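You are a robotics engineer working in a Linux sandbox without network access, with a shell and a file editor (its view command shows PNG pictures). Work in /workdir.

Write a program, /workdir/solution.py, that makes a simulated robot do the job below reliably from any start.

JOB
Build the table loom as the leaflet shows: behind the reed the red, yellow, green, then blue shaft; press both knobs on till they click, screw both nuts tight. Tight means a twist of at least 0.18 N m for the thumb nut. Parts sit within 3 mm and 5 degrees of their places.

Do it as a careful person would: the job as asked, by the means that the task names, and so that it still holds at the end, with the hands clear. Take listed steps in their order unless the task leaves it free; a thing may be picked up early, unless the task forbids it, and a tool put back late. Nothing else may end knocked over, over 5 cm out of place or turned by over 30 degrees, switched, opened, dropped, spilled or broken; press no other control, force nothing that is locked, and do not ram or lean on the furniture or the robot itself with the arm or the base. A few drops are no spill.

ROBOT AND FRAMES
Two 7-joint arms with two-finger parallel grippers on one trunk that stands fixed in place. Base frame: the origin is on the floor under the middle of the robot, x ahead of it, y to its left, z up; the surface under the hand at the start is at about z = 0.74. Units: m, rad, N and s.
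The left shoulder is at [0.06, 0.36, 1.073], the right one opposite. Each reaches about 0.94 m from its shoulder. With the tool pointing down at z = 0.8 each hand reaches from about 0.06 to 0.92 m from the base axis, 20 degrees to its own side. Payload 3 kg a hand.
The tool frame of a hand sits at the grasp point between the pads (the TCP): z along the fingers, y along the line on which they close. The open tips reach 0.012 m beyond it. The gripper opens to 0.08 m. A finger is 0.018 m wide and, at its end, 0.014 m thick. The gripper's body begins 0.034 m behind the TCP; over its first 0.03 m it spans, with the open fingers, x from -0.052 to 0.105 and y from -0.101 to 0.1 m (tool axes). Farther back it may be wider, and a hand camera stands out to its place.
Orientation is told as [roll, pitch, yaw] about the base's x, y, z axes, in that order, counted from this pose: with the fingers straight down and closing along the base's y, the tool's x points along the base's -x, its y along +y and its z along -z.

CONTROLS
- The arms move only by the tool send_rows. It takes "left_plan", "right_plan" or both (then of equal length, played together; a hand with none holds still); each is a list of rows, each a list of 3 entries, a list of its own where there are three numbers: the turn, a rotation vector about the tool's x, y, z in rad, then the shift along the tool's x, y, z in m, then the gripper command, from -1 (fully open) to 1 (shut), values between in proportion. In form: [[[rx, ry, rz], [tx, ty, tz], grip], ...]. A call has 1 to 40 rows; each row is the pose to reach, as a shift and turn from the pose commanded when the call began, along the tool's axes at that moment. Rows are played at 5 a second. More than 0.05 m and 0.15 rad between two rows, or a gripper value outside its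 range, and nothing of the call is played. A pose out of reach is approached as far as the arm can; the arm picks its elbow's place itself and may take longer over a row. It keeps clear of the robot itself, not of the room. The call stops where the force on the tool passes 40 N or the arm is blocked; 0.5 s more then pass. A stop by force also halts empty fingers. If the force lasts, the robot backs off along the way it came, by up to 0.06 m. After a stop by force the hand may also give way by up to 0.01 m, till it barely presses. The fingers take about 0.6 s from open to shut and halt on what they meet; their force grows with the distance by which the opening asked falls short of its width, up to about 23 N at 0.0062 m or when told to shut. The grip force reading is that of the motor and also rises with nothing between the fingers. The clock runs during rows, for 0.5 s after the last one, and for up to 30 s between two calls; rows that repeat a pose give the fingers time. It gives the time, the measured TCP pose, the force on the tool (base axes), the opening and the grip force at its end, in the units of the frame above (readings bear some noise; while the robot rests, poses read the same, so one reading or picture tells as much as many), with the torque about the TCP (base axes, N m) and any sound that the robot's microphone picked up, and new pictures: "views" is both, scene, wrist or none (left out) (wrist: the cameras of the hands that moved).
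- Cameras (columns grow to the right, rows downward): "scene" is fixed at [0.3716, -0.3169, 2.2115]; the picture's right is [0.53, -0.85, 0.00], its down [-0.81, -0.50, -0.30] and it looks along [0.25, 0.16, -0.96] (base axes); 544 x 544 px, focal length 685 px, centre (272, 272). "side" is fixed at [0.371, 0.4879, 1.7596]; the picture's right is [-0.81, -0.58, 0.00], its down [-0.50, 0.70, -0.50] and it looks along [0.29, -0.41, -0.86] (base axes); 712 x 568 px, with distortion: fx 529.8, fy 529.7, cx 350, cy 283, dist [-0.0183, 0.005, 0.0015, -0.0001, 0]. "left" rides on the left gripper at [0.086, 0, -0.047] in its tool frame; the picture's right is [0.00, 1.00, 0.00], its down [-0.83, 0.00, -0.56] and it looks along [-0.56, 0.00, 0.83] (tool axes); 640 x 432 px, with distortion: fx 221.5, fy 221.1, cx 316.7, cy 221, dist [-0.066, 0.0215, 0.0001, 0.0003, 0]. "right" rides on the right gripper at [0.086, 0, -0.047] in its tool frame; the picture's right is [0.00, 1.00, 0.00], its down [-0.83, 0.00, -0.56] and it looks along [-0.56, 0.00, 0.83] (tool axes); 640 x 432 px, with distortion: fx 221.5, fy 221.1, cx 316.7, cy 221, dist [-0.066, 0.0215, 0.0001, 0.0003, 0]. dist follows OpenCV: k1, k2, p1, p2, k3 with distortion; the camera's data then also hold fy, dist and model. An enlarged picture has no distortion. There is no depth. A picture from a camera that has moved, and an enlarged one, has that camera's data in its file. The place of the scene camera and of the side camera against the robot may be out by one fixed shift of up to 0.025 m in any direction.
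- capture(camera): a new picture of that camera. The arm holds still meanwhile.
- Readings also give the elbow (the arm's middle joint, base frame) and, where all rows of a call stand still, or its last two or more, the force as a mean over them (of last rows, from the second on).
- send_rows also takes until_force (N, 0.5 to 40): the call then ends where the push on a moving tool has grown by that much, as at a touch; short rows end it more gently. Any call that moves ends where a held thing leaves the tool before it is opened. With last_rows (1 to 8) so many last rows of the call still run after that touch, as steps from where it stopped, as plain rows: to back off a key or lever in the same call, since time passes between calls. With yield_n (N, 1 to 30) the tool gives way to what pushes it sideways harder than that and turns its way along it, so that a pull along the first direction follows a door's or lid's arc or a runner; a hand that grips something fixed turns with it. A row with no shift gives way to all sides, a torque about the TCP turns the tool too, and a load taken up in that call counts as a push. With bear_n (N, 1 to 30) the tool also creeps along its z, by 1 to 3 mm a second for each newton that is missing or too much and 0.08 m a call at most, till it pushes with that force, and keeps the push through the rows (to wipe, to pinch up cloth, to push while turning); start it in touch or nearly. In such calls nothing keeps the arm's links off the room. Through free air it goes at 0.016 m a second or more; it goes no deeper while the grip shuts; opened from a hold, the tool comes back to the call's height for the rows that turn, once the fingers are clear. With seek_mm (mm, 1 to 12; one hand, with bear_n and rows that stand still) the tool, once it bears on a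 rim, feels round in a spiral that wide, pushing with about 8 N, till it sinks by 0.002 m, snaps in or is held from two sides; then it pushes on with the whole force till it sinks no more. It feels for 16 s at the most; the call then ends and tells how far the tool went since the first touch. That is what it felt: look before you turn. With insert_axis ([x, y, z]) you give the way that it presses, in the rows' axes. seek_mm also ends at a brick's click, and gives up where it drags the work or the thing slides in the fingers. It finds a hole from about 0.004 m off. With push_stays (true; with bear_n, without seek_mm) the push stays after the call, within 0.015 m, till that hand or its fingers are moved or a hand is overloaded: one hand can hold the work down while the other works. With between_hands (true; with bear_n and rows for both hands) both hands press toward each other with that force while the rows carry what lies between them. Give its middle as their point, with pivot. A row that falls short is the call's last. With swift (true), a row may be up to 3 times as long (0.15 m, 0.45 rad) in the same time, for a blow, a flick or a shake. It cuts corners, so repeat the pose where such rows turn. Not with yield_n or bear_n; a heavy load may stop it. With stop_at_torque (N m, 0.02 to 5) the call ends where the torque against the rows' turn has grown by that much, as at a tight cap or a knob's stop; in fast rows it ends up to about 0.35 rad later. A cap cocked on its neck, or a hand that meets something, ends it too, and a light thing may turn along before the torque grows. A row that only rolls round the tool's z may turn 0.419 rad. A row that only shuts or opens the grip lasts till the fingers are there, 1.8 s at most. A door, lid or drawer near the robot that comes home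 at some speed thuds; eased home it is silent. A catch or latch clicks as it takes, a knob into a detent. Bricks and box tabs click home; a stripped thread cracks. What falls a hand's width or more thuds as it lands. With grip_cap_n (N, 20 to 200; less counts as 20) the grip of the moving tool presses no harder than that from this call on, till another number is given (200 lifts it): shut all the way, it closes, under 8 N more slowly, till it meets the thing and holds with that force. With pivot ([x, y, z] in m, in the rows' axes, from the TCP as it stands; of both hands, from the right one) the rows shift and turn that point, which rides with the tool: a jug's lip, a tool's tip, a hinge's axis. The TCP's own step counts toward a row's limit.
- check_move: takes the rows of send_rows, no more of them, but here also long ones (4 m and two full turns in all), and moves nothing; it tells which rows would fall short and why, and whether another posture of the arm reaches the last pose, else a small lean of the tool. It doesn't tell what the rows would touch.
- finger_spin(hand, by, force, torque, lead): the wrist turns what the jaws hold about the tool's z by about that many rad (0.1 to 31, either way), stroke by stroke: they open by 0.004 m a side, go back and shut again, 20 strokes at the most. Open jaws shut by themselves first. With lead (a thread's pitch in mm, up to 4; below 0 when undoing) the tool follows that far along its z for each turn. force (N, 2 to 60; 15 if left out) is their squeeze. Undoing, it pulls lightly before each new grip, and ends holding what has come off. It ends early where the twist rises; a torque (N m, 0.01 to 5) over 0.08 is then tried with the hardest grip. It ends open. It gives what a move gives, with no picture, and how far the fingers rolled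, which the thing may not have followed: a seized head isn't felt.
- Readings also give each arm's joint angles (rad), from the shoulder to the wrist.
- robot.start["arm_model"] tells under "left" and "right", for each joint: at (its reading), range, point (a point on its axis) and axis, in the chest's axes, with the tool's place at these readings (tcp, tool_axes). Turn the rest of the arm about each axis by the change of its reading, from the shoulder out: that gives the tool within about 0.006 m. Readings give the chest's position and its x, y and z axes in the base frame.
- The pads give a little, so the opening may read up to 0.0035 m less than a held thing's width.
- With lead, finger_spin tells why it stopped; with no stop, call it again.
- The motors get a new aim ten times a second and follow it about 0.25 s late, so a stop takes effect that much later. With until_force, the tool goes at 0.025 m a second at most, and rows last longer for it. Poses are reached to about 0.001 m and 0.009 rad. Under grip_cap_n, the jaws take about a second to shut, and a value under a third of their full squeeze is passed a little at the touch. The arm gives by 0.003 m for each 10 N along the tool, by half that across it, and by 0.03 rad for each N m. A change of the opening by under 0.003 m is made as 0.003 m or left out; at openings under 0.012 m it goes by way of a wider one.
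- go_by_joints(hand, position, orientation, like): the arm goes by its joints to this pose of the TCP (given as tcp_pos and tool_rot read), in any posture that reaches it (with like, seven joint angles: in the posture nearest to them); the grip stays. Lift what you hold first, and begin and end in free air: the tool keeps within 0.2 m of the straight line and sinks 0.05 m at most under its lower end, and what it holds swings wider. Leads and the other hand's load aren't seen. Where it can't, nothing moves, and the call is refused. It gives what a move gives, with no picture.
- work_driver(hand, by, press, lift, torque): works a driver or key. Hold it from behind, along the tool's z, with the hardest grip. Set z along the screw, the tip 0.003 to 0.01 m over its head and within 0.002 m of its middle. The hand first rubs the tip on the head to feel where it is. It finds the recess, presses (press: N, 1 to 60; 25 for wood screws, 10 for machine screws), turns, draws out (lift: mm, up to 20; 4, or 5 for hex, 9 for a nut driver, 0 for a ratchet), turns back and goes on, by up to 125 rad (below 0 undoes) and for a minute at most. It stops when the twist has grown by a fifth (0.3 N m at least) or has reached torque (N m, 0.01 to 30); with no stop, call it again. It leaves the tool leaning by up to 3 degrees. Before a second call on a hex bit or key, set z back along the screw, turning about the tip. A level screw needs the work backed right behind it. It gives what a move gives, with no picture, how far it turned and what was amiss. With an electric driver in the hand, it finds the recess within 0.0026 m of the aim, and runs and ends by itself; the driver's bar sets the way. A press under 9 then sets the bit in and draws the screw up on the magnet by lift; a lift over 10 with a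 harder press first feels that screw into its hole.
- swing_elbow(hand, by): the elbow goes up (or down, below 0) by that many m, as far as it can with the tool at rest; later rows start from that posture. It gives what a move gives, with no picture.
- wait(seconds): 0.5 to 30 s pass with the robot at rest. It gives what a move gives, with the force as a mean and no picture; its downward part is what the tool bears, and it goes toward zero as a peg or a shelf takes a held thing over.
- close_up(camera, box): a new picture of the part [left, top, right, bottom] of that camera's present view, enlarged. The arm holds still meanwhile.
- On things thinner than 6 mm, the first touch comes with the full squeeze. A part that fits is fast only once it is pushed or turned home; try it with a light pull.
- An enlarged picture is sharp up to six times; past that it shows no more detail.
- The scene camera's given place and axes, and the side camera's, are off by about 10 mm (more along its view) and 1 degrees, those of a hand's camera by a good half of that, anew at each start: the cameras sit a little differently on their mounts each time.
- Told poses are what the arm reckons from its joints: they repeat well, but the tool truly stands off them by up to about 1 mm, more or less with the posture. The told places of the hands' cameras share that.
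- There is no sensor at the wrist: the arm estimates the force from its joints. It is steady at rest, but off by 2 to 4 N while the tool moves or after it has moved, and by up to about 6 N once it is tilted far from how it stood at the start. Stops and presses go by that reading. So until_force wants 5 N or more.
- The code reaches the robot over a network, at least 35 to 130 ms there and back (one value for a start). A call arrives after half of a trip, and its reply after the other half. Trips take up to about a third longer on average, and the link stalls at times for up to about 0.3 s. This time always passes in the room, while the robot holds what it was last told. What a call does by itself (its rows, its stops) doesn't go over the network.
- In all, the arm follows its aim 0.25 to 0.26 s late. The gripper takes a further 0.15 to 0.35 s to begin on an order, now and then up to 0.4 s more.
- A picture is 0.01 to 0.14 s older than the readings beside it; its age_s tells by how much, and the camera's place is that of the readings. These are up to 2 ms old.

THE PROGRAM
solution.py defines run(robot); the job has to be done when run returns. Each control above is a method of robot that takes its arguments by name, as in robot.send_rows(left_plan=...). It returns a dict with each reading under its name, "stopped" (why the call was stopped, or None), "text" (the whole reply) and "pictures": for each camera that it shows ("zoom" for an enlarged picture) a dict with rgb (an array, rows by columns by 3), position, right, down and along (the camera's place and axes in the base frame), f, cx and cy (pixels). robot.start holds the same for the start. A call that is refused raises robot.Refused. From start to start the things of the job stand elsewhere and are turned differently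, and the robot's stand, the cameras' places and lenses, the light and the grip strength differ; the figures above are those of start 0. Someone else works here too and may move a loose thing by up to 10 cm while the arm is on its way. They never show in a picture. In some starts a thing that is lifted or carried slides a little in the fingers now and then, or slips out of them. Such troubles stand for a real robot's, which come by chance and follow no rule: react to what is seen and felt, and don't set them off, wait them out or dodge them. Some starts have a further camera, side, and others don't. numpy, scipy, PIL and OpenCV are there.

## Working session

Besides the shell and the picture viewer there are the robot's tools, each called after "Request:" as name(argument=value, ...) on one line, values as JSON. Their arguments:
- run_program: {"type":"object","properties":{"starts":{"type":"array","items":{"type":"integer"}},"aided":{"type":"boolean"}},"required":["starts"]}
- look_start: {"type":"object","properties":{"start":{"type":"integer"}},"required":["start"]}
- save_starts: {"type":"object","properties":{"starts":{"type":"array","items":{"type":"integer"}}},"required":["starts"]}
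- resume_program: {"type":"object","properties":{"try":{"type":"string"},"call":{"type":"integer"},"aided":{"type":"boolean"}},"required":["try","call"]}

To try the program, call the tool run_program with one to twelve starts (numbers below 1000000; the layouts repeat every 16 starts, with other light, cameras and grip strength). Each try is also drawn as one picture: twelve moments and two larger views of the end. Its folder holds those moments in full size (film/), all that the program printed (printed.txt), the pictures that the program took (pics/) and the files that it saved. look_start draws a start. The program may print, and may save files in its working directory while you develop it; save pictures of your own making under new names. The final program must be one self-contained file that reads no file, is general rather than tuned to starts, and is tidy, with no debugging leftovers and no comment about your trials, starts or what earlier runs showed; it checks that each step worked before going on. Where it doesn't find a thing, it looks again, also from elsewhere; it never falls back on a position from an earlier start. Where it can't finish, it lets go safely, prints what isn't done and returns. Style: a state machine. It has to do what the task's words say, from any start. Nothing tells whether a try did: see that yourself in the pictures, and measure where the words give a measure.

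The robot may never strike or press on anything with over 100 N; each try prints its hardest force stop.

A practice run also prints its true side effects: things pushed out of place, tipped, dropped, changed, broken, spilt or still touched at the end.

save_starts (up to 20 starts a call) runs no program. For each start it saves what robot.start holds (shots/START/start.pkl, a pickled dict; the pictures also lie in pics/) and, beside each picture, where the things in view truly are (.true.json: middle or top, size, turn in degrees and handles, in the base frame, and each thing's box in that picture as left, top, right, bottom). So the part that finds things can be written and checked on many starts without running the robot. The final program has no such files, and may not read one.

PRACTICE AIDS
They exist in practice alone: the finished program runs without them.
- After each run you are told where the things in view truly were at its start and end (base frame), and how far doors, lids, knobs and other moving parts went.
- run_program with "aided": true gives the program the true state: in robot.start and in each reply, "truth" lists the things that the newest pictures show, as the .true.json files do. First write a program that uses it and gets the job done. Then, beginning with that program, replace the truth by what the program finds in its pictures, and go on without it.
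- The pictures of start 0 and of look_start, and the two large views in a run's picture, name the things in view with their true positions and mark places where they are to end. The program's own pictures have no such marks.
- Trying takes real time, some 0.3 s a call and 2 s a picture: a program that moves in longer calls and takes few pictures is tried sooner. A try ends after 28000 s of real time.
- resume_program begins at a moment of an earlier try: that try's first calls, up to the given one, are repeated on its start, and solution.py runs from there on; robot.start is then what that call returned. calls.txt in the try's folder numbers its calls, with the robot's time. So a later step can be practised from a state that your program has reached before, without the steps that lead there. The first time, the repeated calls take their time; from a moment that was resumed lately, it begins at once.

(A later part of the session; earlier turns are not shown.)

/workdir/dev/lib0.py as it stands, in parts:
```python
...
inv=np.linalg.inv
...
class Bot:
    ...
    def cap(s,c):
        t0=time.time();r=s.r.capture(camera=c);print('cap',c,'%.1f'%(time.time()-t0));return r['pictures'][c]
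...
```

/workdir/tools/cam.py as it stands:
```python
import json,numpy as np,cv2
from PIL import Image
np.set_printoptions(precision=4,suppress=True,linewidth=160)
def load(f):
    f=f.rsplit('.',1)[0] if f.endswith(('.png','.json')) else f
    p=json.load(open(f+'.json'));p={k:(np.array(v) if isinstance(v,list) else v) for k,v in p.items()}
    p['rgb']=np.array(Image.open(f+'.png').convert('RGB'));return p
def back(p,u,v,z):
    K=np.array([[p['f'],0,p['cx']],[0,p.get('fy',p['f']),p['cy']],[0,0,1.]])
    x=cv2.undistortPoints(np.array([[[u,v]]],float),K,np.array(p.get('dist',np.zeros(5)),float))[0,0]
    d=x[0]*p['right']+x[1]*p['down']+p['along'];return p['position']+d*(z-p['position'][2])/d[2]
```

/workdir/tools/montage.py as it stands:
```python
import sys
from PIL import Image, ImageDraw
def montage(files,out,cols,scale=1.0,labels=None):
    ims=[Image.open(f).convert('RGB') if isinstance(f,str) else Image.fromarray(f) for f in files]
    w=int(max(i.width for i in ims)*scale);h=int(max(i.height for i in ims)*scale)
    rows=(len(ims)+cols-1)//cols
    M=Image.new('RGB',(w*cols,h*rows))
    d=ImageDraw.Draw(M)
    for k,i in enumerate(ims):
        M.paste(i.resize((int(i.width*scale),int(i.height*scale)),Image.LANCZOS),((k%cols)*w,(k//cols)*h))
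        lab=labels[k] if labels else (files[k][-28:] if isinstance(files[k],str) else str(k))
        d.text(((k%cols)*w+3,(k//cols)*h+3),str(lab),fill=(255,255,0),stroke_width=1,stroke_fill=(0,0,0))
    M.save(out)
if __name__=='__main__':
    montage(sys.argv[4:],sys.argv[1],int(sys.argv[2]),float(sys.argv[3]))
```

View /workdir/tmp/m1.png

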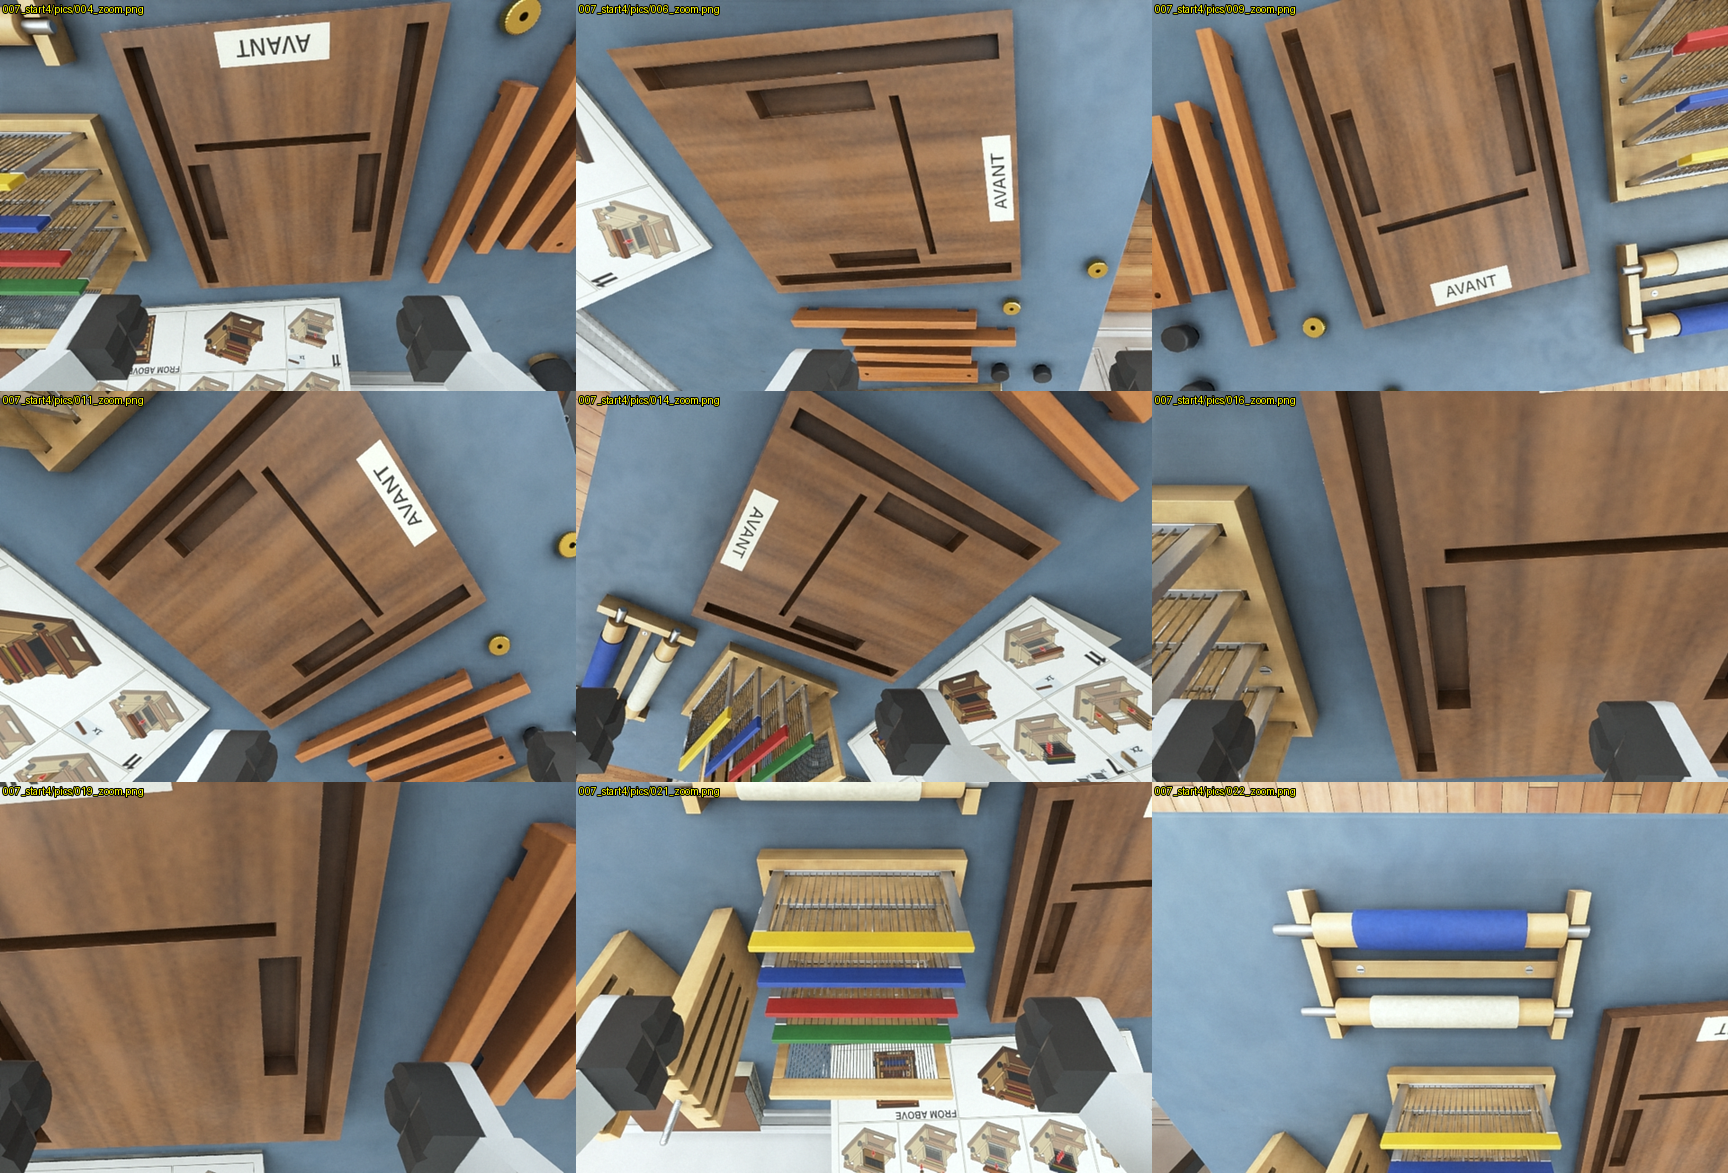

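View /workdir/tmp/m2.png

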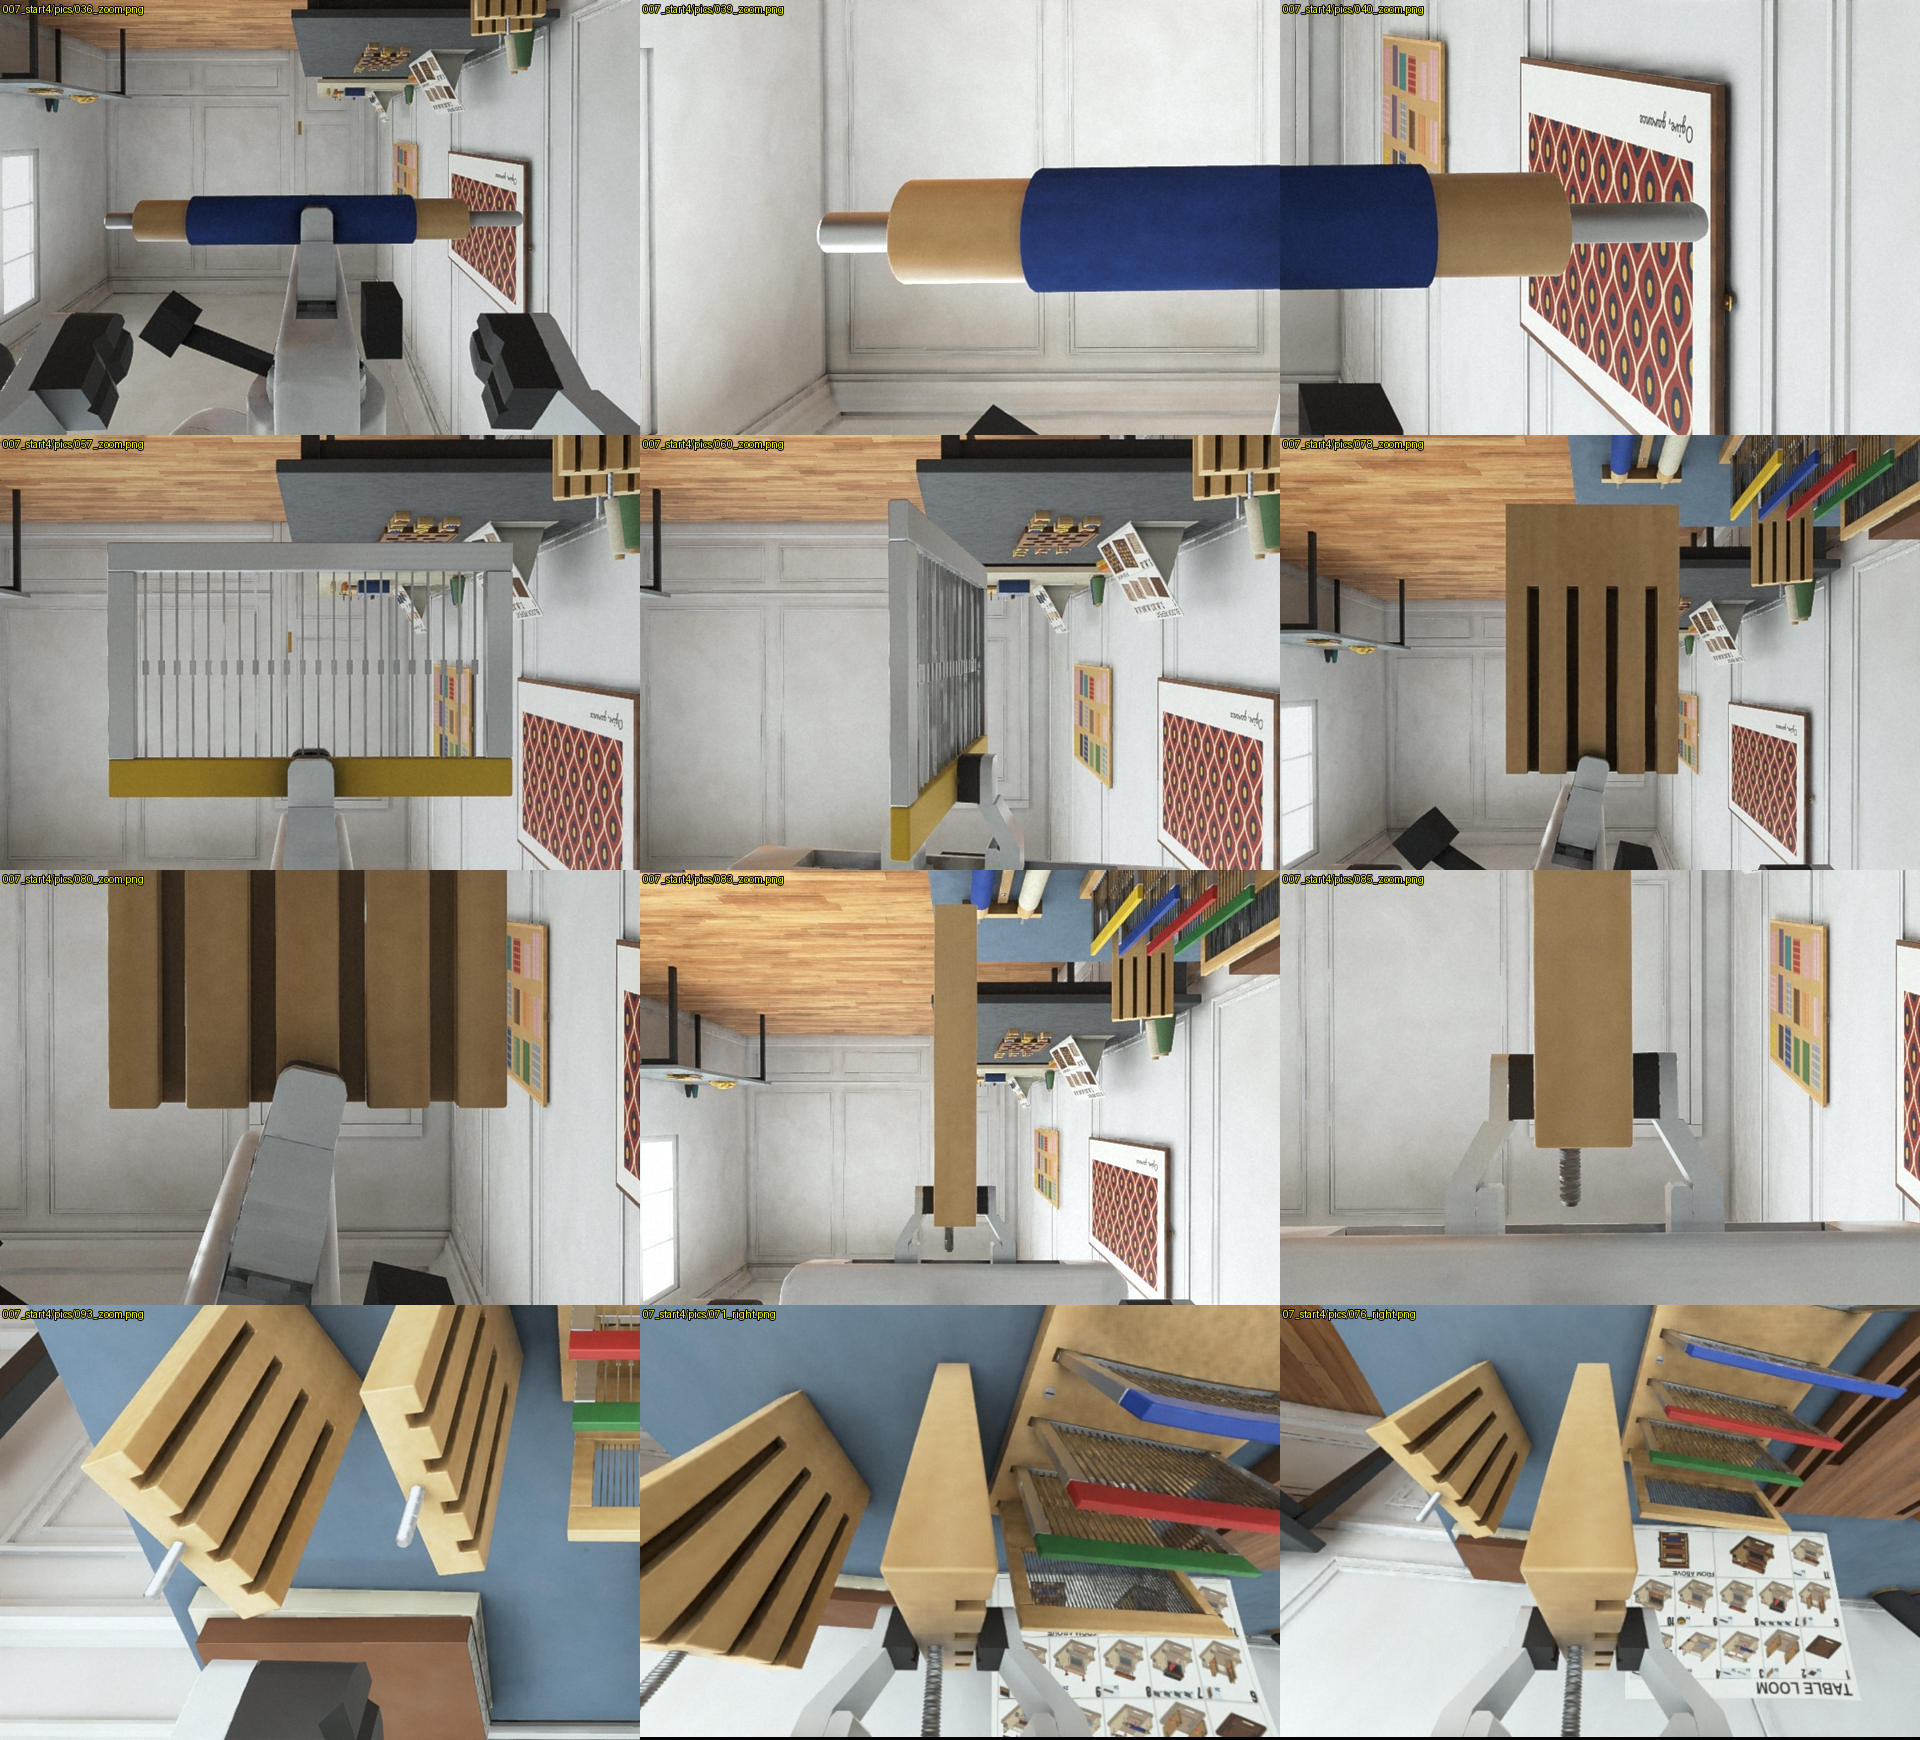

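```bash
cd /workdir; mkdir -p src
cat > src/10_geom.py <<'E'
import itertools

import cv2
import numpy as np
from scipy.spatial.transform import Rotation

MM = 0.001
DEG = np.pi / 180
UP = np.array([0.0, 0.0, 1.0])
HANDS = ("left", "right")


# ---------------------------------------------------------------- rigid motions

def shift(x=0.0, y=0.0, z=0.0):
    pose = np.eye(4)
    pose[:3, 3] = x, y, z
    return pose


def turn(x=0.0, y=0.0, z=0.0):
    pose = np.eye(4)
    pose[:3, :3] = cv2.Rodrigues(np.array([x, y, z], float))[0]
    return pose


def twist(six):
    """The pose that shifts by the first three numbers and turns by the last three."""
    pose = turn(*six[3:])
    pose[:3, 3] = six[:3]
    return pose


def untwist(pose):
    return np.r_[pose[:3, 3], Rotation.from_matrix(pose[:3, :3]).as_rotvec()]


def inverse(pose):
    back = np.eye(4)
    back[:3, :3] = pose[:3, :3].T
    back[:3, 3] = -pose[:3, :3].T @ pose[:3, 3]
    return back


def apply(pose, points):
    return points @ pose[:3, :3].T + pose[:3, 3]


def upright(x, y, z, yaw):
    return shift(x, y, z) @ turn(z=yaw)


def yaw_of(pose):
    return np.arctan2(pose[1, 0], pose[0, 0])


def wrap(angle, period=2 * np.pi):
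    return (angle + period / 2) % period - period / 2


def unit(vectors):
    return vectors / (np.linalg.norm(vectors, axis=-1, keepdims=True) + 1e-12)


def apart(a, b):
    """Distance and angle between two poses."""
    six = untwist(inverse(a) @ b)
    return np.linalg.norm(six[:3]), np.linalg.norm(six[3:])


def blend(a, b, share):
    pose = a @ turn(*untwist(inverse(a) @ b)[3:] * share)
    pose[:3, 3] = a[:3, 3] + (b[:3, 3] - a[:3, 3]) * share
    return pose


E
cat > src/20_shape.py <<'E'
# ---------------------------------------------------------------- solids

def block(x, y, z):
    """A box from three spans in mm; a single number is a width about zero."""
    spans = [(-s / 2, s / 2) if np.isscalar(s) else sorted(s) for s in (x, y, z)]
    return np.array(spans, float).T * MM


def rod(axis, span, diameter, at=(0, 0, 0)):
    """A cylinder along a local axis, in mm."""
    return axis, np.array(sorted(span)) * MM, diameter / 2 * MM, np.array(at, float) * MM


def along_edge(a, b):
    length = np.linalg.norm(b - a) / MM
    count = max(3, int(3.2 * np.sqrt(length)))
    inset = min(0.25, 1.0 / length)
    share = np.linspace(inset, 1 - inset, count)[:, None]
    return a + share * (b - a), np.tile(unit(b - a), (count, 1))


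def round_rim(axis, level, radius, at):
    angle = np.linspace(0, 2 * np.pi, int(12 * np.sqrt(radius / MM)), endpoint=False)[:, None]
    u, v, w = np.roll(np.eye(3), -axis - 1, axis=0)
    out = np.cos(angle) * u + np.sin(angle) * v
    return at + level * w + radius * out, np.cross(w, out)


class Shape:
    """Blocks less cuts, plus rods; holes and printed patches add only their outlines."""

    def __init__(self, blocks=(), cuts=(), rods=(), holes=(), patches=()):
        self.rods = list(rods)
        edges = []
        self.boxes = np.zeros((0, 2, 3))
        if len(blocks):
            self._carve(blocks, cuts, edges)
        for axis, span, radius, at in list(rods) + list(holes):
            edges += [round_rim(axis, level, radius, at) for level in span]
        for low, high in patches:
            corners = [np.where(pick, high, low) for pick in ((0, 0, 0), (1, 0, 0), (1, 1, 0), (0, 1, 0))]
            edges += [along_edge(corners[k - 1], corners[k]) for k in range(4)]
        self.points = np.vstack([e[0] for e in edges])
        self.tangents = np.vstack([e[1] for e in edges])
        self.hull = list(blocks)
        for axis, span, radius, at in self.rods:
            box = np.array([at - radius, at + radius])
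            box[:, axis] = span
            self.hull.append(box)
        self.hull = np.array(self.hull)
        self.bounds = np.array([self.hull[:, 0].min(0), self.hull[:, 1].max(0)])
        self.corners = np.array(list(itertools.product(*self.bounds.T)))

    def _carve(self, blocks, cuts, edges):
        ticks = [np.unique(np.round([b[:, k] for b in list(blocks) + list(cuts)], 7)) for k in range(3)]
        middles = np.stack(np.meshgrid(*[(t[1:] + t[:-1]) / 2 for t in ticks], indexing="ij"), -1)

        def inside(boxes):
            found = np.zeros(middles.shape[:3], bool)
            for low, high in boxes:
                found |= np.all((middles > low) & (middles < high), -1)
            return found

        solid = inside(blocks) & ~inside(cuts)
        padded = np.pad(solid, 1).astype(int)
        for axis in range(3):
            order = np.roll([0, 1, 2], -axis)
            cells = padded.transpose(order)
            crease = (cells[:, 1:, 1:] + cells[:, :-1, 1:] + cells[:, 1:, :-1] + cells[:, :-1, :-1]) % 2
            for j, k in np.argwhere(crease.any(0)):
                for run in np.flatnonzero(np.diff(crease[:, j, k])).reshape(-1, 2):
                    ends = np.zeros((2, 3))
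                    ends[:, order] = [[ticks[order[0]][i], ticks[order[1]][j], ticks[order[2]][k]] for i in run]
                    edges.append(along_edge(*ends))
        boxes, rest = [], solid.copy()
        while rest.any():
            low = np.argwhere(rest)[0]
            high = low + 1
            for axis in range(3):
                while high[axis] < solid.shape[axis]:
                    wider = high + np.eye(3, dtype=int)[axis]
                    if not solid[tuple(map(slice, low, wider))].all():
                        break
                    high = wider
            rest[tuple(map(slice, low, high))] = False
            boxes.append([[ticks[k][end[k]] for k in range(3)] for end in (low, high)])
        self.boxes = np.array(boxes)

    def outline(self, eye):
        """Points and tangents of all edges, with the flanks of the rods as seen from eye."""
        points, tangents = [self.points], [self.tangents]
        for axis, span, radius, at in self.rods:
            w = np.eye(3)[axis]
            to_eye = (eye - at) * (1 - w)
            near = min(radius / (np.linalg.norm(to_eye) + 1e-9), 1.0)
            for side in (-1, 1):
                out = near * unit(to_eye) + side * np.sqrt(1 - near ** 2) * np.cross(w, unit(to_eye))
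                flank = along_edge(*(at + radius * out + level * w for level in span))
                points.append(flank[0])
                tangents.append(flank[1])
        return np.vstack(points), np.vstack(tangents)

    def hides(self, eye, points, swell=-0.00015):
        """Which points lie behind or in this solid, seen from eye; all in its own frame."""
        ray = points - eye
        ray = np.where(np.abs(ray) < 1e-9, 1e-9, ray)
        low = (self.boxes[:, None, 0] - swell - eye) / ray
        high = (self.boxes[:, None, 1] + swell - eye) / ray
        enter, leave = np.minimum(low, high).max(-1), np.maximum(low, high).min(-1)
        hidden = ((enter < leave) & (enter < 1) & (leave > 0)).any(0)
        for axis, span, radius, at in self.rods:
            across = 1 - np.eye(3)[axis]
            a, b = (ray ** 2) @ across, ray @ ((eye - at) * across)
            square = b ** 2 - a * ((eye - at) ** 2 @ across - (radius + swell) ** 2)
            root = np.sqrt(np.maximum(square, 0))
            ends = (span[:, None] + [[-swell], [swell]] - eye[axis]) / ray[:, axis]
            enter = np.maximum((-b - root) / a, ends.min(0))
            leave = np.minimum((-b + root) / a, ends.max(0))
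            hidden |= (square > 0) & (enter < leave) & (enter < 1) & (leave > 0)
        return hidden


E
cat > src/30_view.py <<'E'
# ---------------------------------------------------------------- fitting solids to pictures

class View:
    """An enlarged, undistorted picture with the pose of its camera."""

    def __init__(self, picture, mount=None):
        self.rgb = np.asarray(picture["rgb"], np.float32)
        self.tone = cv2.GaussianBlur(np.sqrt(self.rgb + 8), (0, 0), 0.7)
        self.focal = float(picture["f"])
        self.centre = np.array([picture["cx"], picture["cy"]], float) - 0.5
        self.size = np.array(self.rgb.shape[1::-1])
        axes = np.array([picture["right"], picture["down"], picture["along"]], float).T
        self.told = shift(*picture["position"])
        self.told[:3, :3] = Rotation.from_matrix(axes).as_matrix()
        self.pose = self.told if mount is None else self.told @ mount
        self.own = []

    def pixel(self, seen):
        """Where points, given in the camera's frame, fall in the picture."""
        return seen[..., :2] / np.maximum(seen[..., 2:], 1e-3) * self.focal + self.centre

    def project(self, points):
        return self.pixel(apply(inverse(self.pose), points))

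    def shows(self, pixels, margin=2):
        return np.all((pixels > margin) & (pixels < self.size - 1 - margin), -1)

    def sample(self, image, pixels):
        return cv2.remap(image, pixels.astype(np.float32), None, cv2.INTER_LINEAR, borderMode=cv2.BORDER_REPLICATE)

    def hidden(self, points, others):
        """Which points are covered by the camera's own fingers or by other solids."""
        covered = np.zeros(len(points), bool)
        for shape, pose in list(others) + self.own:
            back = inverse(pose)
            covered |= shape.hides(apply(back, self.pose[:3, 3]), apply(back, points), 0.0007)
        return covered


class Sight:
    """The visible edges of one solid in one view, and the contrast across each of them."""

    def __init__(self, view, shape, pose, reach, others=(), keep=None):
        self.view = view
        local = inverse(view.pose) @ pose
        eye = inverse(local)[:3, 3]
        points, tangents = shape.outline(eye)
        seen = apply(local, points)
        pixels = view.pixel(seen)
        run = view.pixel(apply(local, points + 0.001 * tangents)) - pixels
        scale = view.focal / np.maximum(seen[:, 2], 1e-3)
        good = (seen[:, 2] > 0.02) & view.shows(pixels, 4) & (np.linalg.norm(run, axis=1) > 0.0002 * scale)
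        if keep is not None:
            good &= keep(points)
        good[good] = ~shape.hides(eye, points[good])
        good[good] = ~view.hidden(apply(pose, points[good]), others)
        self.points, self.tangents, self.scale = points[good], tangents[good], scale[good]
        run = unit(run[good])
        self.normals = run[:, ::-1] * [1, -1]
        self.start = np.sum(pixels[good] * self.normals, 1)
        self.count = int(good.sum())
        self.target, self.weight = self.start.copy(), np.zeros(self.count)
        if self.count:
            self.half = int(np.clip(reach * np.percentile(self.scale, 90), 3, 90)) + 2
            steps = np.arange(-self.half - 1, self.half + 2)
            line = pixels[good][:, None] + steps[:, None] * self.normals[:, None]
            tone = sum(view.sample(view.tone, line + k * run[:, None]) for k in (-1.5, 0, 1.5)) / 3
            self.slope = np.linalg.norm(tone[:, 2:] - tone[:, :-2], axis=2) * view.shows(line[:, 1:-1])
            rim = np.pad(self.slope, ((0, 0), (1, 1)), constant_values=np.inf)
            self.peaks = (self.slope >= rim[:, 2:]) & (self.slope > rim[:, :-2])
            self.strength = np.clip((self.slope - 0.15) / (self.slope + 0.5), 0, 1)

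    def across(self, local):
        return np.sum(self.view.pixel(apply(local, self.points)) * self.normals, 1)

    def choose(self, local, width):
        """Takes for each edge point the clearest step in tone within about width of where it is expected."""
        if not self.count:
            return
        expected = self.across(local) - self.start + self.half
        spread = np.maximum(width * self.scale, 1.0)[:, None]
        near = np.exp(-0.5 * ((np.arange(2 * self.half + 1) - expected[:, None]) / spread) ** 2)
        merit = self.strength * self.peaks * near
        rows, best = np.arange(self.count), np.clip(merit.argmax(1), 1, 2 * self.half - 1)
        before, top, after = (self.slope[rows, best + k] for k in (-1, 0, 1))
        fine = np.clip(0.5 * (before - after) / np.minimum(before - 2 * top + after, -1e-6), -0.5, 0.5)
        self.target = self.start + best + fine - self.half
        self.weight = self.strength[rows, best] * (merit[rows, best] > 0.02)

    def misses(self, local):
        """How far each edge point lies from its step, in units of the expected scatter."""
        return (self.across(local) - self.target) / np.hypot(0.4, 0.00015 * self.scale)

    def agreement(self, local):
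        return (self.weight > 0.1) & (np.abs(self.misses(local)) < 2.5)


def solve(sights, place, spread, start=None, widths=(0.0015, 0.0008, 0.0004, 0.0003)):
    """Robust least squares. place(numbers, k) is the solid's pose in the camera of sight k.

    spread tells how far each number is expected from zero. A width of None keeps the chosen steps.
    Returns the numbers and their standard errors.
    """
    spread = np.asarray(spread, float)
    free = np.flatnonzero(spread)
    numbers = np.zeros(len(spread)) if start is None else np.array(start, float)
    errors = spread.copy()
    used = [k for k, sight in enumerate(sights) if sight.count]
    if not used:
        return numbers, errors

    def misses(trial):
        return np.concatenate([sights[k].misses(place(trial, k)) for k in used])

    for width in widths:
        if width:
            for k in used:
                sights[k].choose(place(numbers, k), width)
        weight = np.concatenate([sights[k].weight for k in used])
        limit = max(1.5, (width or 0.003) / 0.0004)
        now = misses(numbers)
        slopes = np.stack([(misses(numbers + 1e-6 * np.eye(len(spread))[j]) - now) / 1e-6 for j in free], 1)
        step = np.zeros(len(free))
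        for _ in range(5):
            trust = 0.1 * weight / (1 + ((now + slopes @ step) / limit) ** 2) ** 2
            normal = (slopes.T * trust) @ slopes + np.diag(spread[free] ** -2.0)
            step = -np.linalg.solve(normal, (slopes.T * trust) @ now + numbers[free] / spread[free] ** 2)
        numbers[free] += step
        errors[free] = np.sqrt(np.diag(np.linalg.inv(normal)))
    return numbers, errors


def scan(sights, place, ranges):
    """Tries a grid of numbers (ranges: the values of each) and returns those under which the edges fit best."""
    grid = np.array(list(itertools.product(*ranges)), float)
    score = np.zeros(len(grid))
    for k, sight in enumerate(sights):
        if not sight.count:
            continue
        some = slice(None, None, 1 + sight.count // 350)
        zero = sight.across(place(np.zeros(len(ranges)), k))
        slopes = np.stack([(sight.across(place(1e-5 * e, k)) - zero) / 1e-5 for e in np.eye(len(ranges))])
        blur = max(0.8, 0.0005 * np.median(sight.scale))
        merit = (sight.strength * sight.peaks)[some].astype(np.float32)
        merit = np.minimum(cv2.GaussianBlur(merit, (0, 1), blur) * blur * 2.5, 0.8)
        merit[:, [0, -1]] = 0
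        index = (grid @ slopes[:, some] + (zero - sight.start)[some] + sight.half + 0.5).astype(np.int32)
        score += merit[np.arange(len(merit)), np.clip(index, 0, 2 * sight.half)].sum(1) * some.step
    return grid[score.argmax()]


E
cat > tools/dv.py <<'E'
import sys,glob,pickle,json
sys.path.insert(0,'/workdir/tools')
from cam import load
from montage import montage
from PIL import Image
import numpy as np
np.set_printoptions(precision=4,suppress=True,linewidth=170)
def source(upto=99):
    return ''.join(open(f).read() for f in sorted(glob.glob('/workdir/src/*.py')) if int(f.split('/')[-1][:2])<=upto)
def draw(sight,local,img=None,k=2):
    import cv2
    v=sight.view
    if img is None: img=cv2.resize(v.rgb.astype(np.uint8),None,fx=k,fy=k,interpolation=cv2.INTER_CUBIC)
    if not sight.count: return img
    px=v.pixel(sight.points@local[:3,:3].T+local[:3,3]);ok=sight.agreement(local)
    for p,o in zip(px,ok): cv2.circle(img,tuple(int(round(a*16)) for a in ((p+0.5)*k-0.5)),16,(0,255,0) if o else (255,0,0),-1,shift=4)
    return img
E
cat > dev/m1.py <<'E'
import sys;sys.path.insert(0,'tools')
from dv import *
exec(source(30))
def base(g=113,gw=18,gl=302,px=86,pw=24,py=20,pl=108,ry=-48,rw=10,rl=172,d=14):
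    cuts=[block((s*(g-gw/2),s*(g+gw/2)),gl,(26-d,26)) for s in(-1,1)]+[block((s*(px-pw/2),s*(px+pw/2)),(py-pl/2,py+pl/2),(26-d,26)) for s in(-1,1)]+[block(rl,(ry-rw/2,ry+rw/2),(26-d,26))]
    return Shape([block(270,324,(0,26))],cuts)
S=base()
P='runs/007_start4/pics/'
views=[View(load(P+n+'_zoom')) for n in ('004','006','009','011','014','016','019')]
pose=upright(0.817,-0.155,0.74,-85*DEG)
ims=[];sights=[];locs=[]
for v in views:
    L=inverse(v.pose)@pose
    s=Sight(v,S,pose,0.02);pl=lambda n,k:L@twist(n)
    n=scan([s],pl,[np.arange(-12,13)*MM]*2+[[0],[0],[0],np.arange(-2,3)*0.5*DEG])
    for it in range(3):
        s=Sight(v,S,pose@twist(n),0.005)
        n,e=solve([s],pl,[.01,.01,.01,.02,.02,.02],n,widths=(0.003,0.002,0.001,0.0005))
    print(n*1e3,s.agreement(L@twist(n)).mean(),s.count)
    ims.append(draw(s,L@twist(n)));sights.append(s);locs.append(L@twist(n))
montage([ims[0],ims[6]],'tmp/m1.png',1)
pickle.dump(locs,open('tmp/locs.pkl','wb'))
E
python3 dev/m1.py
```

```text
[ -1.731   -9.154   -1.3786  31.4456  -8.561  -26.0116] 0.4852817493692178 1189
[  9.2587   0.8775   4.3758  -0.4615  -6.0561 -11.9102] 0.6401985111662531 1209
[  2.028    4.1564   1.8198  -8.0114  11.2415 -16.2279] 0.5101102941176471 1088
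[  4.7291  -4.7896  -2.0964   6.9187 -22.7459 -21.2537] 0.49637023593466423 1102
[ -5.7958  -7.0181   0.0935  -1.6224 -28.3846 -11.4581] 0.6322213181448332 1229
[ 4.1297 -2.1605 -2.0017 18.8811  9.3424 -5.6341] 0.6274787535410765 706
[  0.4458  -1.8507  -2.3391  17.1507   1.8928 -17.6852] 0.6095979247730221 771
```

View /workdir/tmp/m1.png

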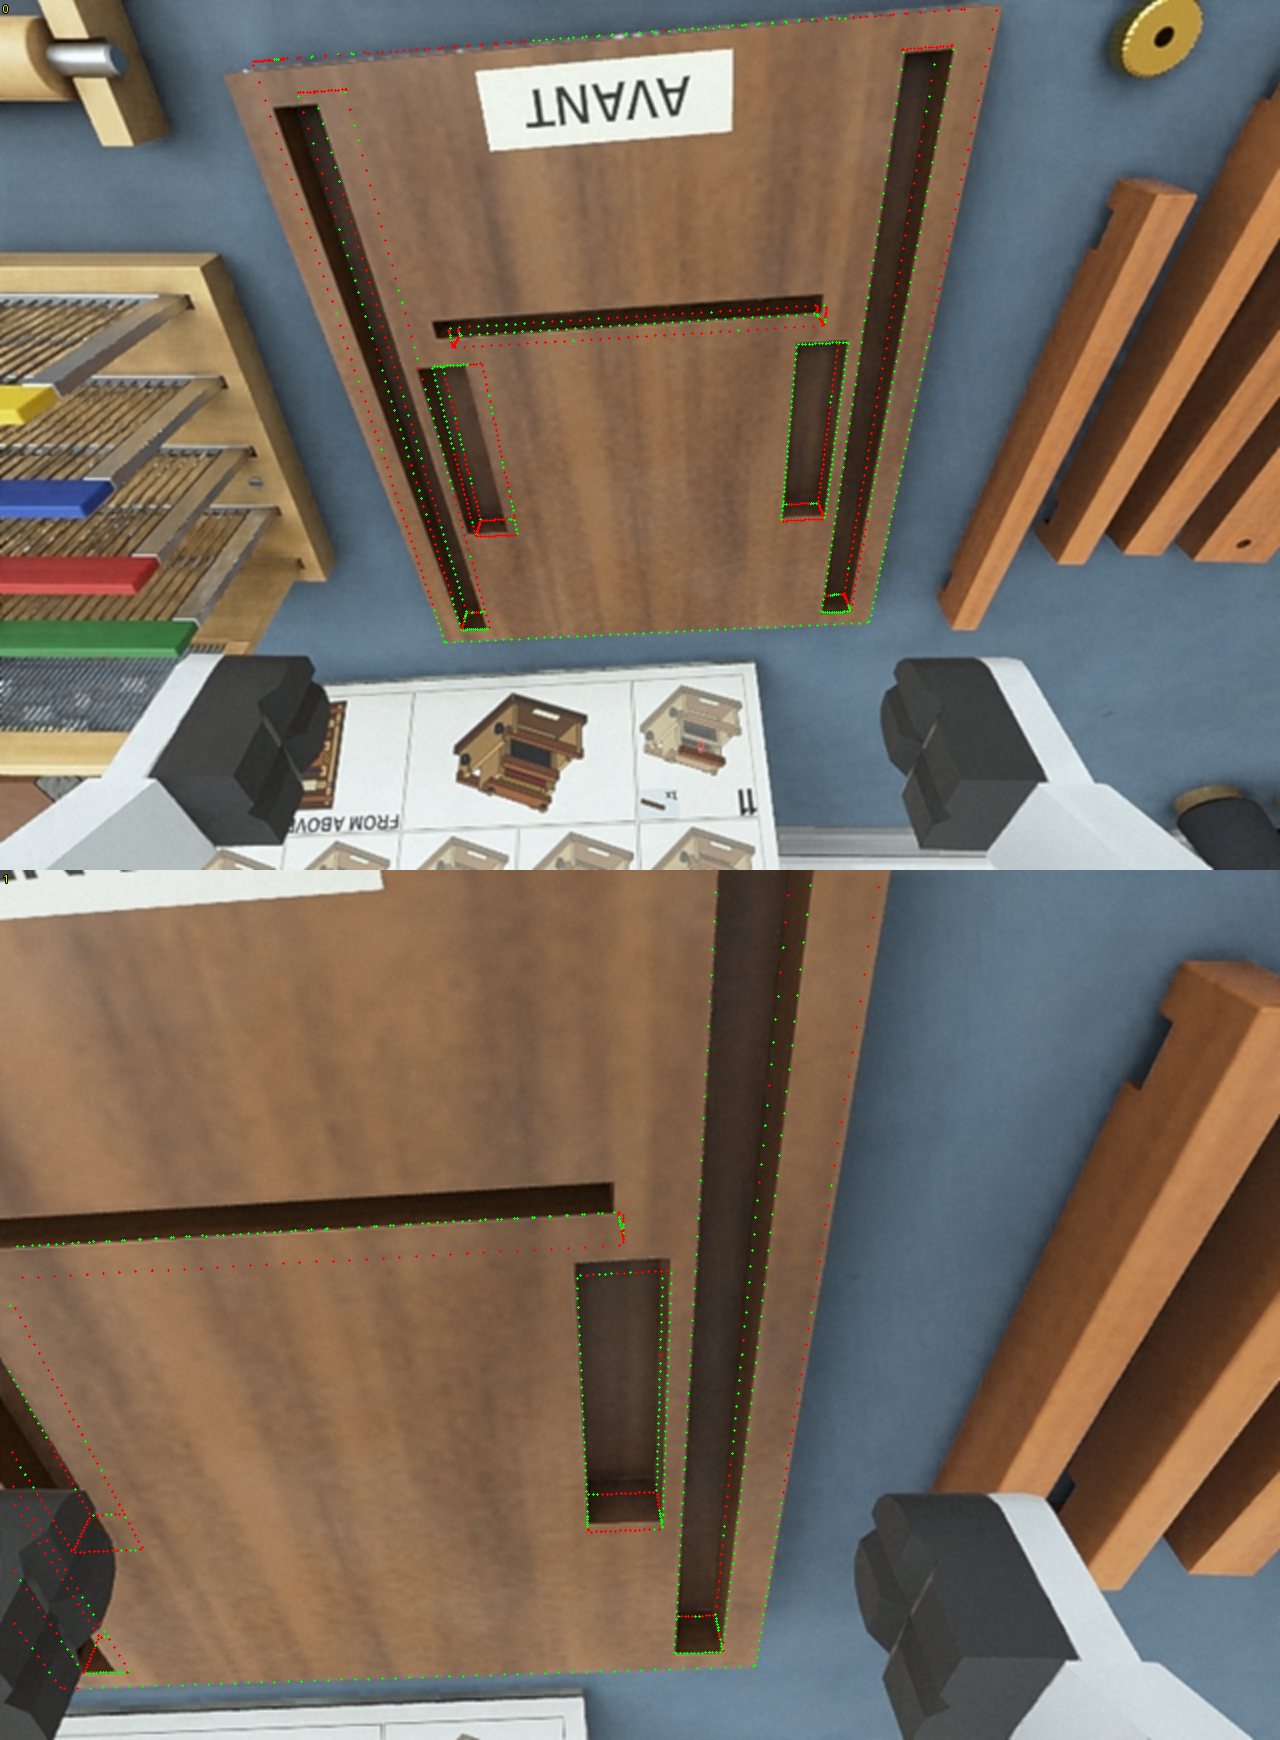

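```bash
cd /workdir; cat > tools/rect.py <<'E'
import cv2,numpy as np
from scipy.signal import find_peaks
def refine(img,c,r=4):
    t=cv2.GaussianBlur(img.astype(np.float32),(0,0),0.7);c=np.array(c,float);L=[]
    for k in range(4):
        a,b=c[k],c[(k+1)%4];d=(b-a)/np.linalg.norm(b-a);n=np.array([d[1],-d[0]])
        P=a+np.linspace(.04,.96,150)[:,None]*(b-a);s=np.arange(-r,r+.01,.25)
        pr=cv2.remap(t,(P[:,None]+s[:,None]*n).astype(np.float32),None,cv2.INTER_LINEAR)
        g=np.linalg.norm(pr[:,4:]-pr[:,:-4],axis=2);g=np.maximum(g-0.7*g.max(1,keepdims=True),0)
        Q=P+((g*s[2:-2]).sum(1)/(g.sum(1)+1e-9))[:,None]*n
        vx,vy,x,y=cv2.fitLine(Q.astype(np.float32),cv2.DIST_WELSCH,0.5,0.01,0.01).ravel();L.append(np.array([vy,-vx,vx*y-vy*x],float))
    o=[np.cross(L[k-1],L[k]) for k in range(4)];return np.array([p[:2]/p[2] for p in o])
def rectify(img,c,W,H,m=25,k=8):
    c=refine(img,refine(img,c),2)
    dst=np.array([[0,0],[W,0],[W,H],[0,H]])*k+m*k
    return cv2.warpPerspective(img,cv2.getPerspectiveTransform(c.astype(np.float32),dst.astype(np.float32)),(int((W+2*m)*k),int((H+2*m)*k)),flags=cv2.INTER_CUBIC).astype(np.float32),(W,H,m,k)
def band(R,axis,a,b,th=0.25):
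    im,(W,H,m,k)=R
    if axis=='x': p=im[int((a+H/2+m)*k):int((b+H/2+m)*k)].mean(0);o=W/2
    else: p=im[:,int((a+W/2+m)*k):int((b+W/2+m)*k)].mean(1);o=H/2
    g=np.linalg.norm(p[4:]-p[:-4],axis=1);pk,_=find_peaks(g,height=th*g.max(),distance=6)
    out=[]
    for i in pk:
        w=np.maximum(g[max(i-6,0):i+7]-0.6*g[i],0);out.append(round(float((np.arange(max(i-6,0),max(i-6,0)+len(w))@w/w.sum()+2)/k-m-o),2))
    print('  ',axis,a,b,out)
E
cat > dev/m2.py <<'E'
import sys;sys.path.insert(0,'tools')
from dv import *
from rect import *
def im(r,n): return load(glob.glob(f'runs/{r}_*/pics/{n}_zoom.png')[0])['rgb']
print('base (x right, y down=front)')
for R in (rectify(im('002','005'),np.array([[123,21],[733,42],[724,768],[80,742]])/1.5,270,324),
          rectify(im('007','004'),np.array([[870,623],[445,641],[225,74],[999,8]])/2,270,324),
          rectify(im('007','006'),(np.array([[779,291],[608,49],[1012,10],[1021,276]])-[576,0])/0.9,270,324)):
    band(R,'x',-50,0);band(R,'x',55,60);band(R,'y',-30,30);band(R,'y',80,90);band(R,'y',110,116);band(R,'x',130,134)
k=1920/1804
print('side');R=rectify(im('006','092'),np.array([[678,1343],[1122,1345],[1122,1492],[677,1490]])*k-[640,1305],300,100)
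band(R,'x',42,48);band(R,'y',89,91);band(R,'y',127,130)
print('cap');R=rectify(im('006','076'),np.array([[101,1398],[490,1402],[492,1445],[99,1441]])*k-[0,1305],190,22)
band(R,'x',-2,2);band(R,'y',20,60)
print('top');R=rectify(im('006','112'),np.array([[1306,1790],[1693,1795],[1698,1875],[1299,1870]])*k-[1280,1740],212,44)
band(R,'x',-1,1);band(R,'y',89,91)
print('post');R=rectify(im('007','078'),np.array([[1506,504],[1679,505],[1678,774],[1506,773]])-[1280,435],106,166)
band(R,'x',-20,40);band(R,'y',34,38)
print('shaft');R=rectify(im('007','057'),np.array([[108,543],[513,544],[512,796],[109,797]])-[0,435],166,105)
band(R,'x',-30,-10);band(R,'y',-60,-30)
E
python3 dev/m2.py; python3 - <<'E'
from PIL import Image,ImageEnhance
import numpy as np
P='/workdir/runs/006_start4/pics/'
def c(n,b,g=0.5):
    a=np.array(Image.open(P+n+'.png').convert('RGB').crop(b).resize((660,600),Image.BICUBIC))/255.
    return (a**g*255).astype(np.uint8)
Image.fromarray(np.vstack([np.hstack([c('014_zoom',(160,80,380,280)),c('016_zoom',(155,95,375,295),0.4),c('012_left',(240,230,394,370))]),np.hstack([c('033_zoom',(160,80,380,280),1),c('035_zoom',(165,100,385,300),1),c('031_left',(240,230,394,370),1)])])).save('/workdir/tmp/m1.png')
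E
cat runs/006_start4/pics/0{14,16,33,35}_zoom.json
```

```text
base (x right, y down=front)
   x -50 0 [-134.98, -121.47, -104.69, -98.49, -75.65, 75.65, 96.94, 98.59, 104.67, 121.49, 135.03]
   x 55 60 [-134.96, -121.43, -104.72, -85.41, 85.66, 104.78, 121.43, 134.86]
   y -30 30 [-176.71, 53.64, 62.37, 129.76, 136.54, 148.99, 156.15, 161.96]
   y 80 90 [-179.55, -67.83, -67.51, -62.06, 39.45, 53.44, 62.47, 183.98]
   y 110 116 [-180.57, -162.07, -150.72, 150.64, 182.84]
   x 130 134 [-134.89, -121.52, -104.51, -45.11, 45.09, 104.79, 121.7]
   x -50 0 [-134.95, -121.23, -104.68, -98.28, -75.68, 75.67, 98.4, 104.75, 121.34, 135.03]
   x 55 60 [-135.01, -121.34, -104.72, -85.24, 85.36, 104.77, 121.32, 135.0]
   y -30 30 [52.94, 61.5, 128.72, 135.57, 147.99, 155.14, 162.3]
   y 80 90 [38.63, 179.14]
   y 110 116 [149.31, 181.3]
   x 130 134 [-134.95, -121.36, -104.72, -45.28, 45.39, 104.8, 121.43]
   x -50 0 [-121.35, -105.01, -98.37, -75.89, 75.42, 98.31, 104.73, 121.13, 134.99, 153.91, 154.87, 155.8]
   x 55 60 [-85.77, 85.16, 104.65, 121.04, 135.02, 148.2]
   y -30 30 [53.14, 61.67, 129.43, 136.48, 148.88, 156.11, 161.95]
   y 80 90 [-161.81, -67.71, -56.46, 38.78, 53.21, 61.75, 161.96]
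   y 110 116 [-150.34, 150.29]
   x 130 134 [-46.21, 44.72, 104.59, 121.39, 142.44]
side
   x 42 48 [-166.39, -159.58, -150.11, -140.56, -132.85, -123.76, -97.66, -92.24, -86.49, -9.49, 9.78, 86.37, 91.44, 91.83, 98.2, 123.54, 133.1, 141.07, 150.04]
   y 89 91 [-50.08, -49.62, 14.04]
   y 127 130 [-50.02, -49.3, 39.97]
cap
   x -2 2 [-95.01, -85.51, 86.12, 94.98, 110.57, 112.06, 115.44]
   y 20 60 [-10.99, -4.57, 4.45, 10.74, 11.67]
top
   x -1 1 [-106.03, -94.93, -89.01, -87.34, 87.15, 89.4, 95.17, 106.02, 113.8, 117.67]
   y 89 91 [-21.98, -3.35, -0.37, 2.93, 22.1]
post
   x -20 40 [-53.02, -40.11, -32.8, -16.44, -16.01, -8.62, 8.27, 15.29, 32.3, 38.27, 39.8, 52.75, 61.54, 64.11]
   y 34 38 [-98.76, -96.31, -32.88, -31.03, 81.42]
shaft
   x -30 -10 [-83.19, -71.07, -70.4, -68.37, -67.21, -61.83, -61.13, -55.44, -54.51, -49.15, -47.95, -42.69, -41.86, -36.21, -35.17, -29.74, -28.98, -23.24, -22.63, -16.83, -16.42, -12.45, -3.69, -3.47, 2.68, 2.86, 8.97, 9.43, 15.38, 15.84, 21.57, 22.64, 28.28, 28.83, 31.45, 34.39, 35.44, 41.02, 41.68, 47.49, 48.48, 49.55, 53.97, 54.8, 60.28, 62.1, 66.99, 67.67, 70.65, 71.53, 83.0, 87.02, 87.25]
   y -60 -30 [-52.54, -41.03, -40.48, -32.86, -31.56, 36.03, 36.67, 52.49]
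{"position": [0.55, -0.1203, 1.0806], "right": [-1.0, 0.0018, -0.0027], "down": [-0.0027, -0.0015, 1.0], "along": [0.0018, 1.0, 0.0015], "f": 1319.0, "cx": 318.6, "cy": 121.1, "age_s": 0.049}{"position": [0.55, -0.1203, 1.0806], "right": [-1.0, 0.0019, -0.0029], "down": [-0.0029, -0.0015, 1.0], "along": [0.0018, 1.0, 0.0015], "f": 1319.0, "cx": 318.1, "cy": 121.1, "age_s": 0.023}{"position": [0.5498, -0.1205, 1.0806], "right": [-1.0, 0.0016, -0.0028], "down": [-0.0028, -0.0015, 1.0], "along": [0.0016, 1.0, 0.0015], "f": 1320.1, "cx": 319.4, "cy": 121.5, "age_s": 0.054}{"position": [0.5497, -0.1206, 1.0807], "right": [-1.0, 0.0018, -0.0029], "down": [-0.0029, -0.0016, 1.0], "along": [0.0018, 1.0, 0.0016], "f": 1319.0, "cx": 319.1, "cy": 121.1, "age_s": 0.029}
```

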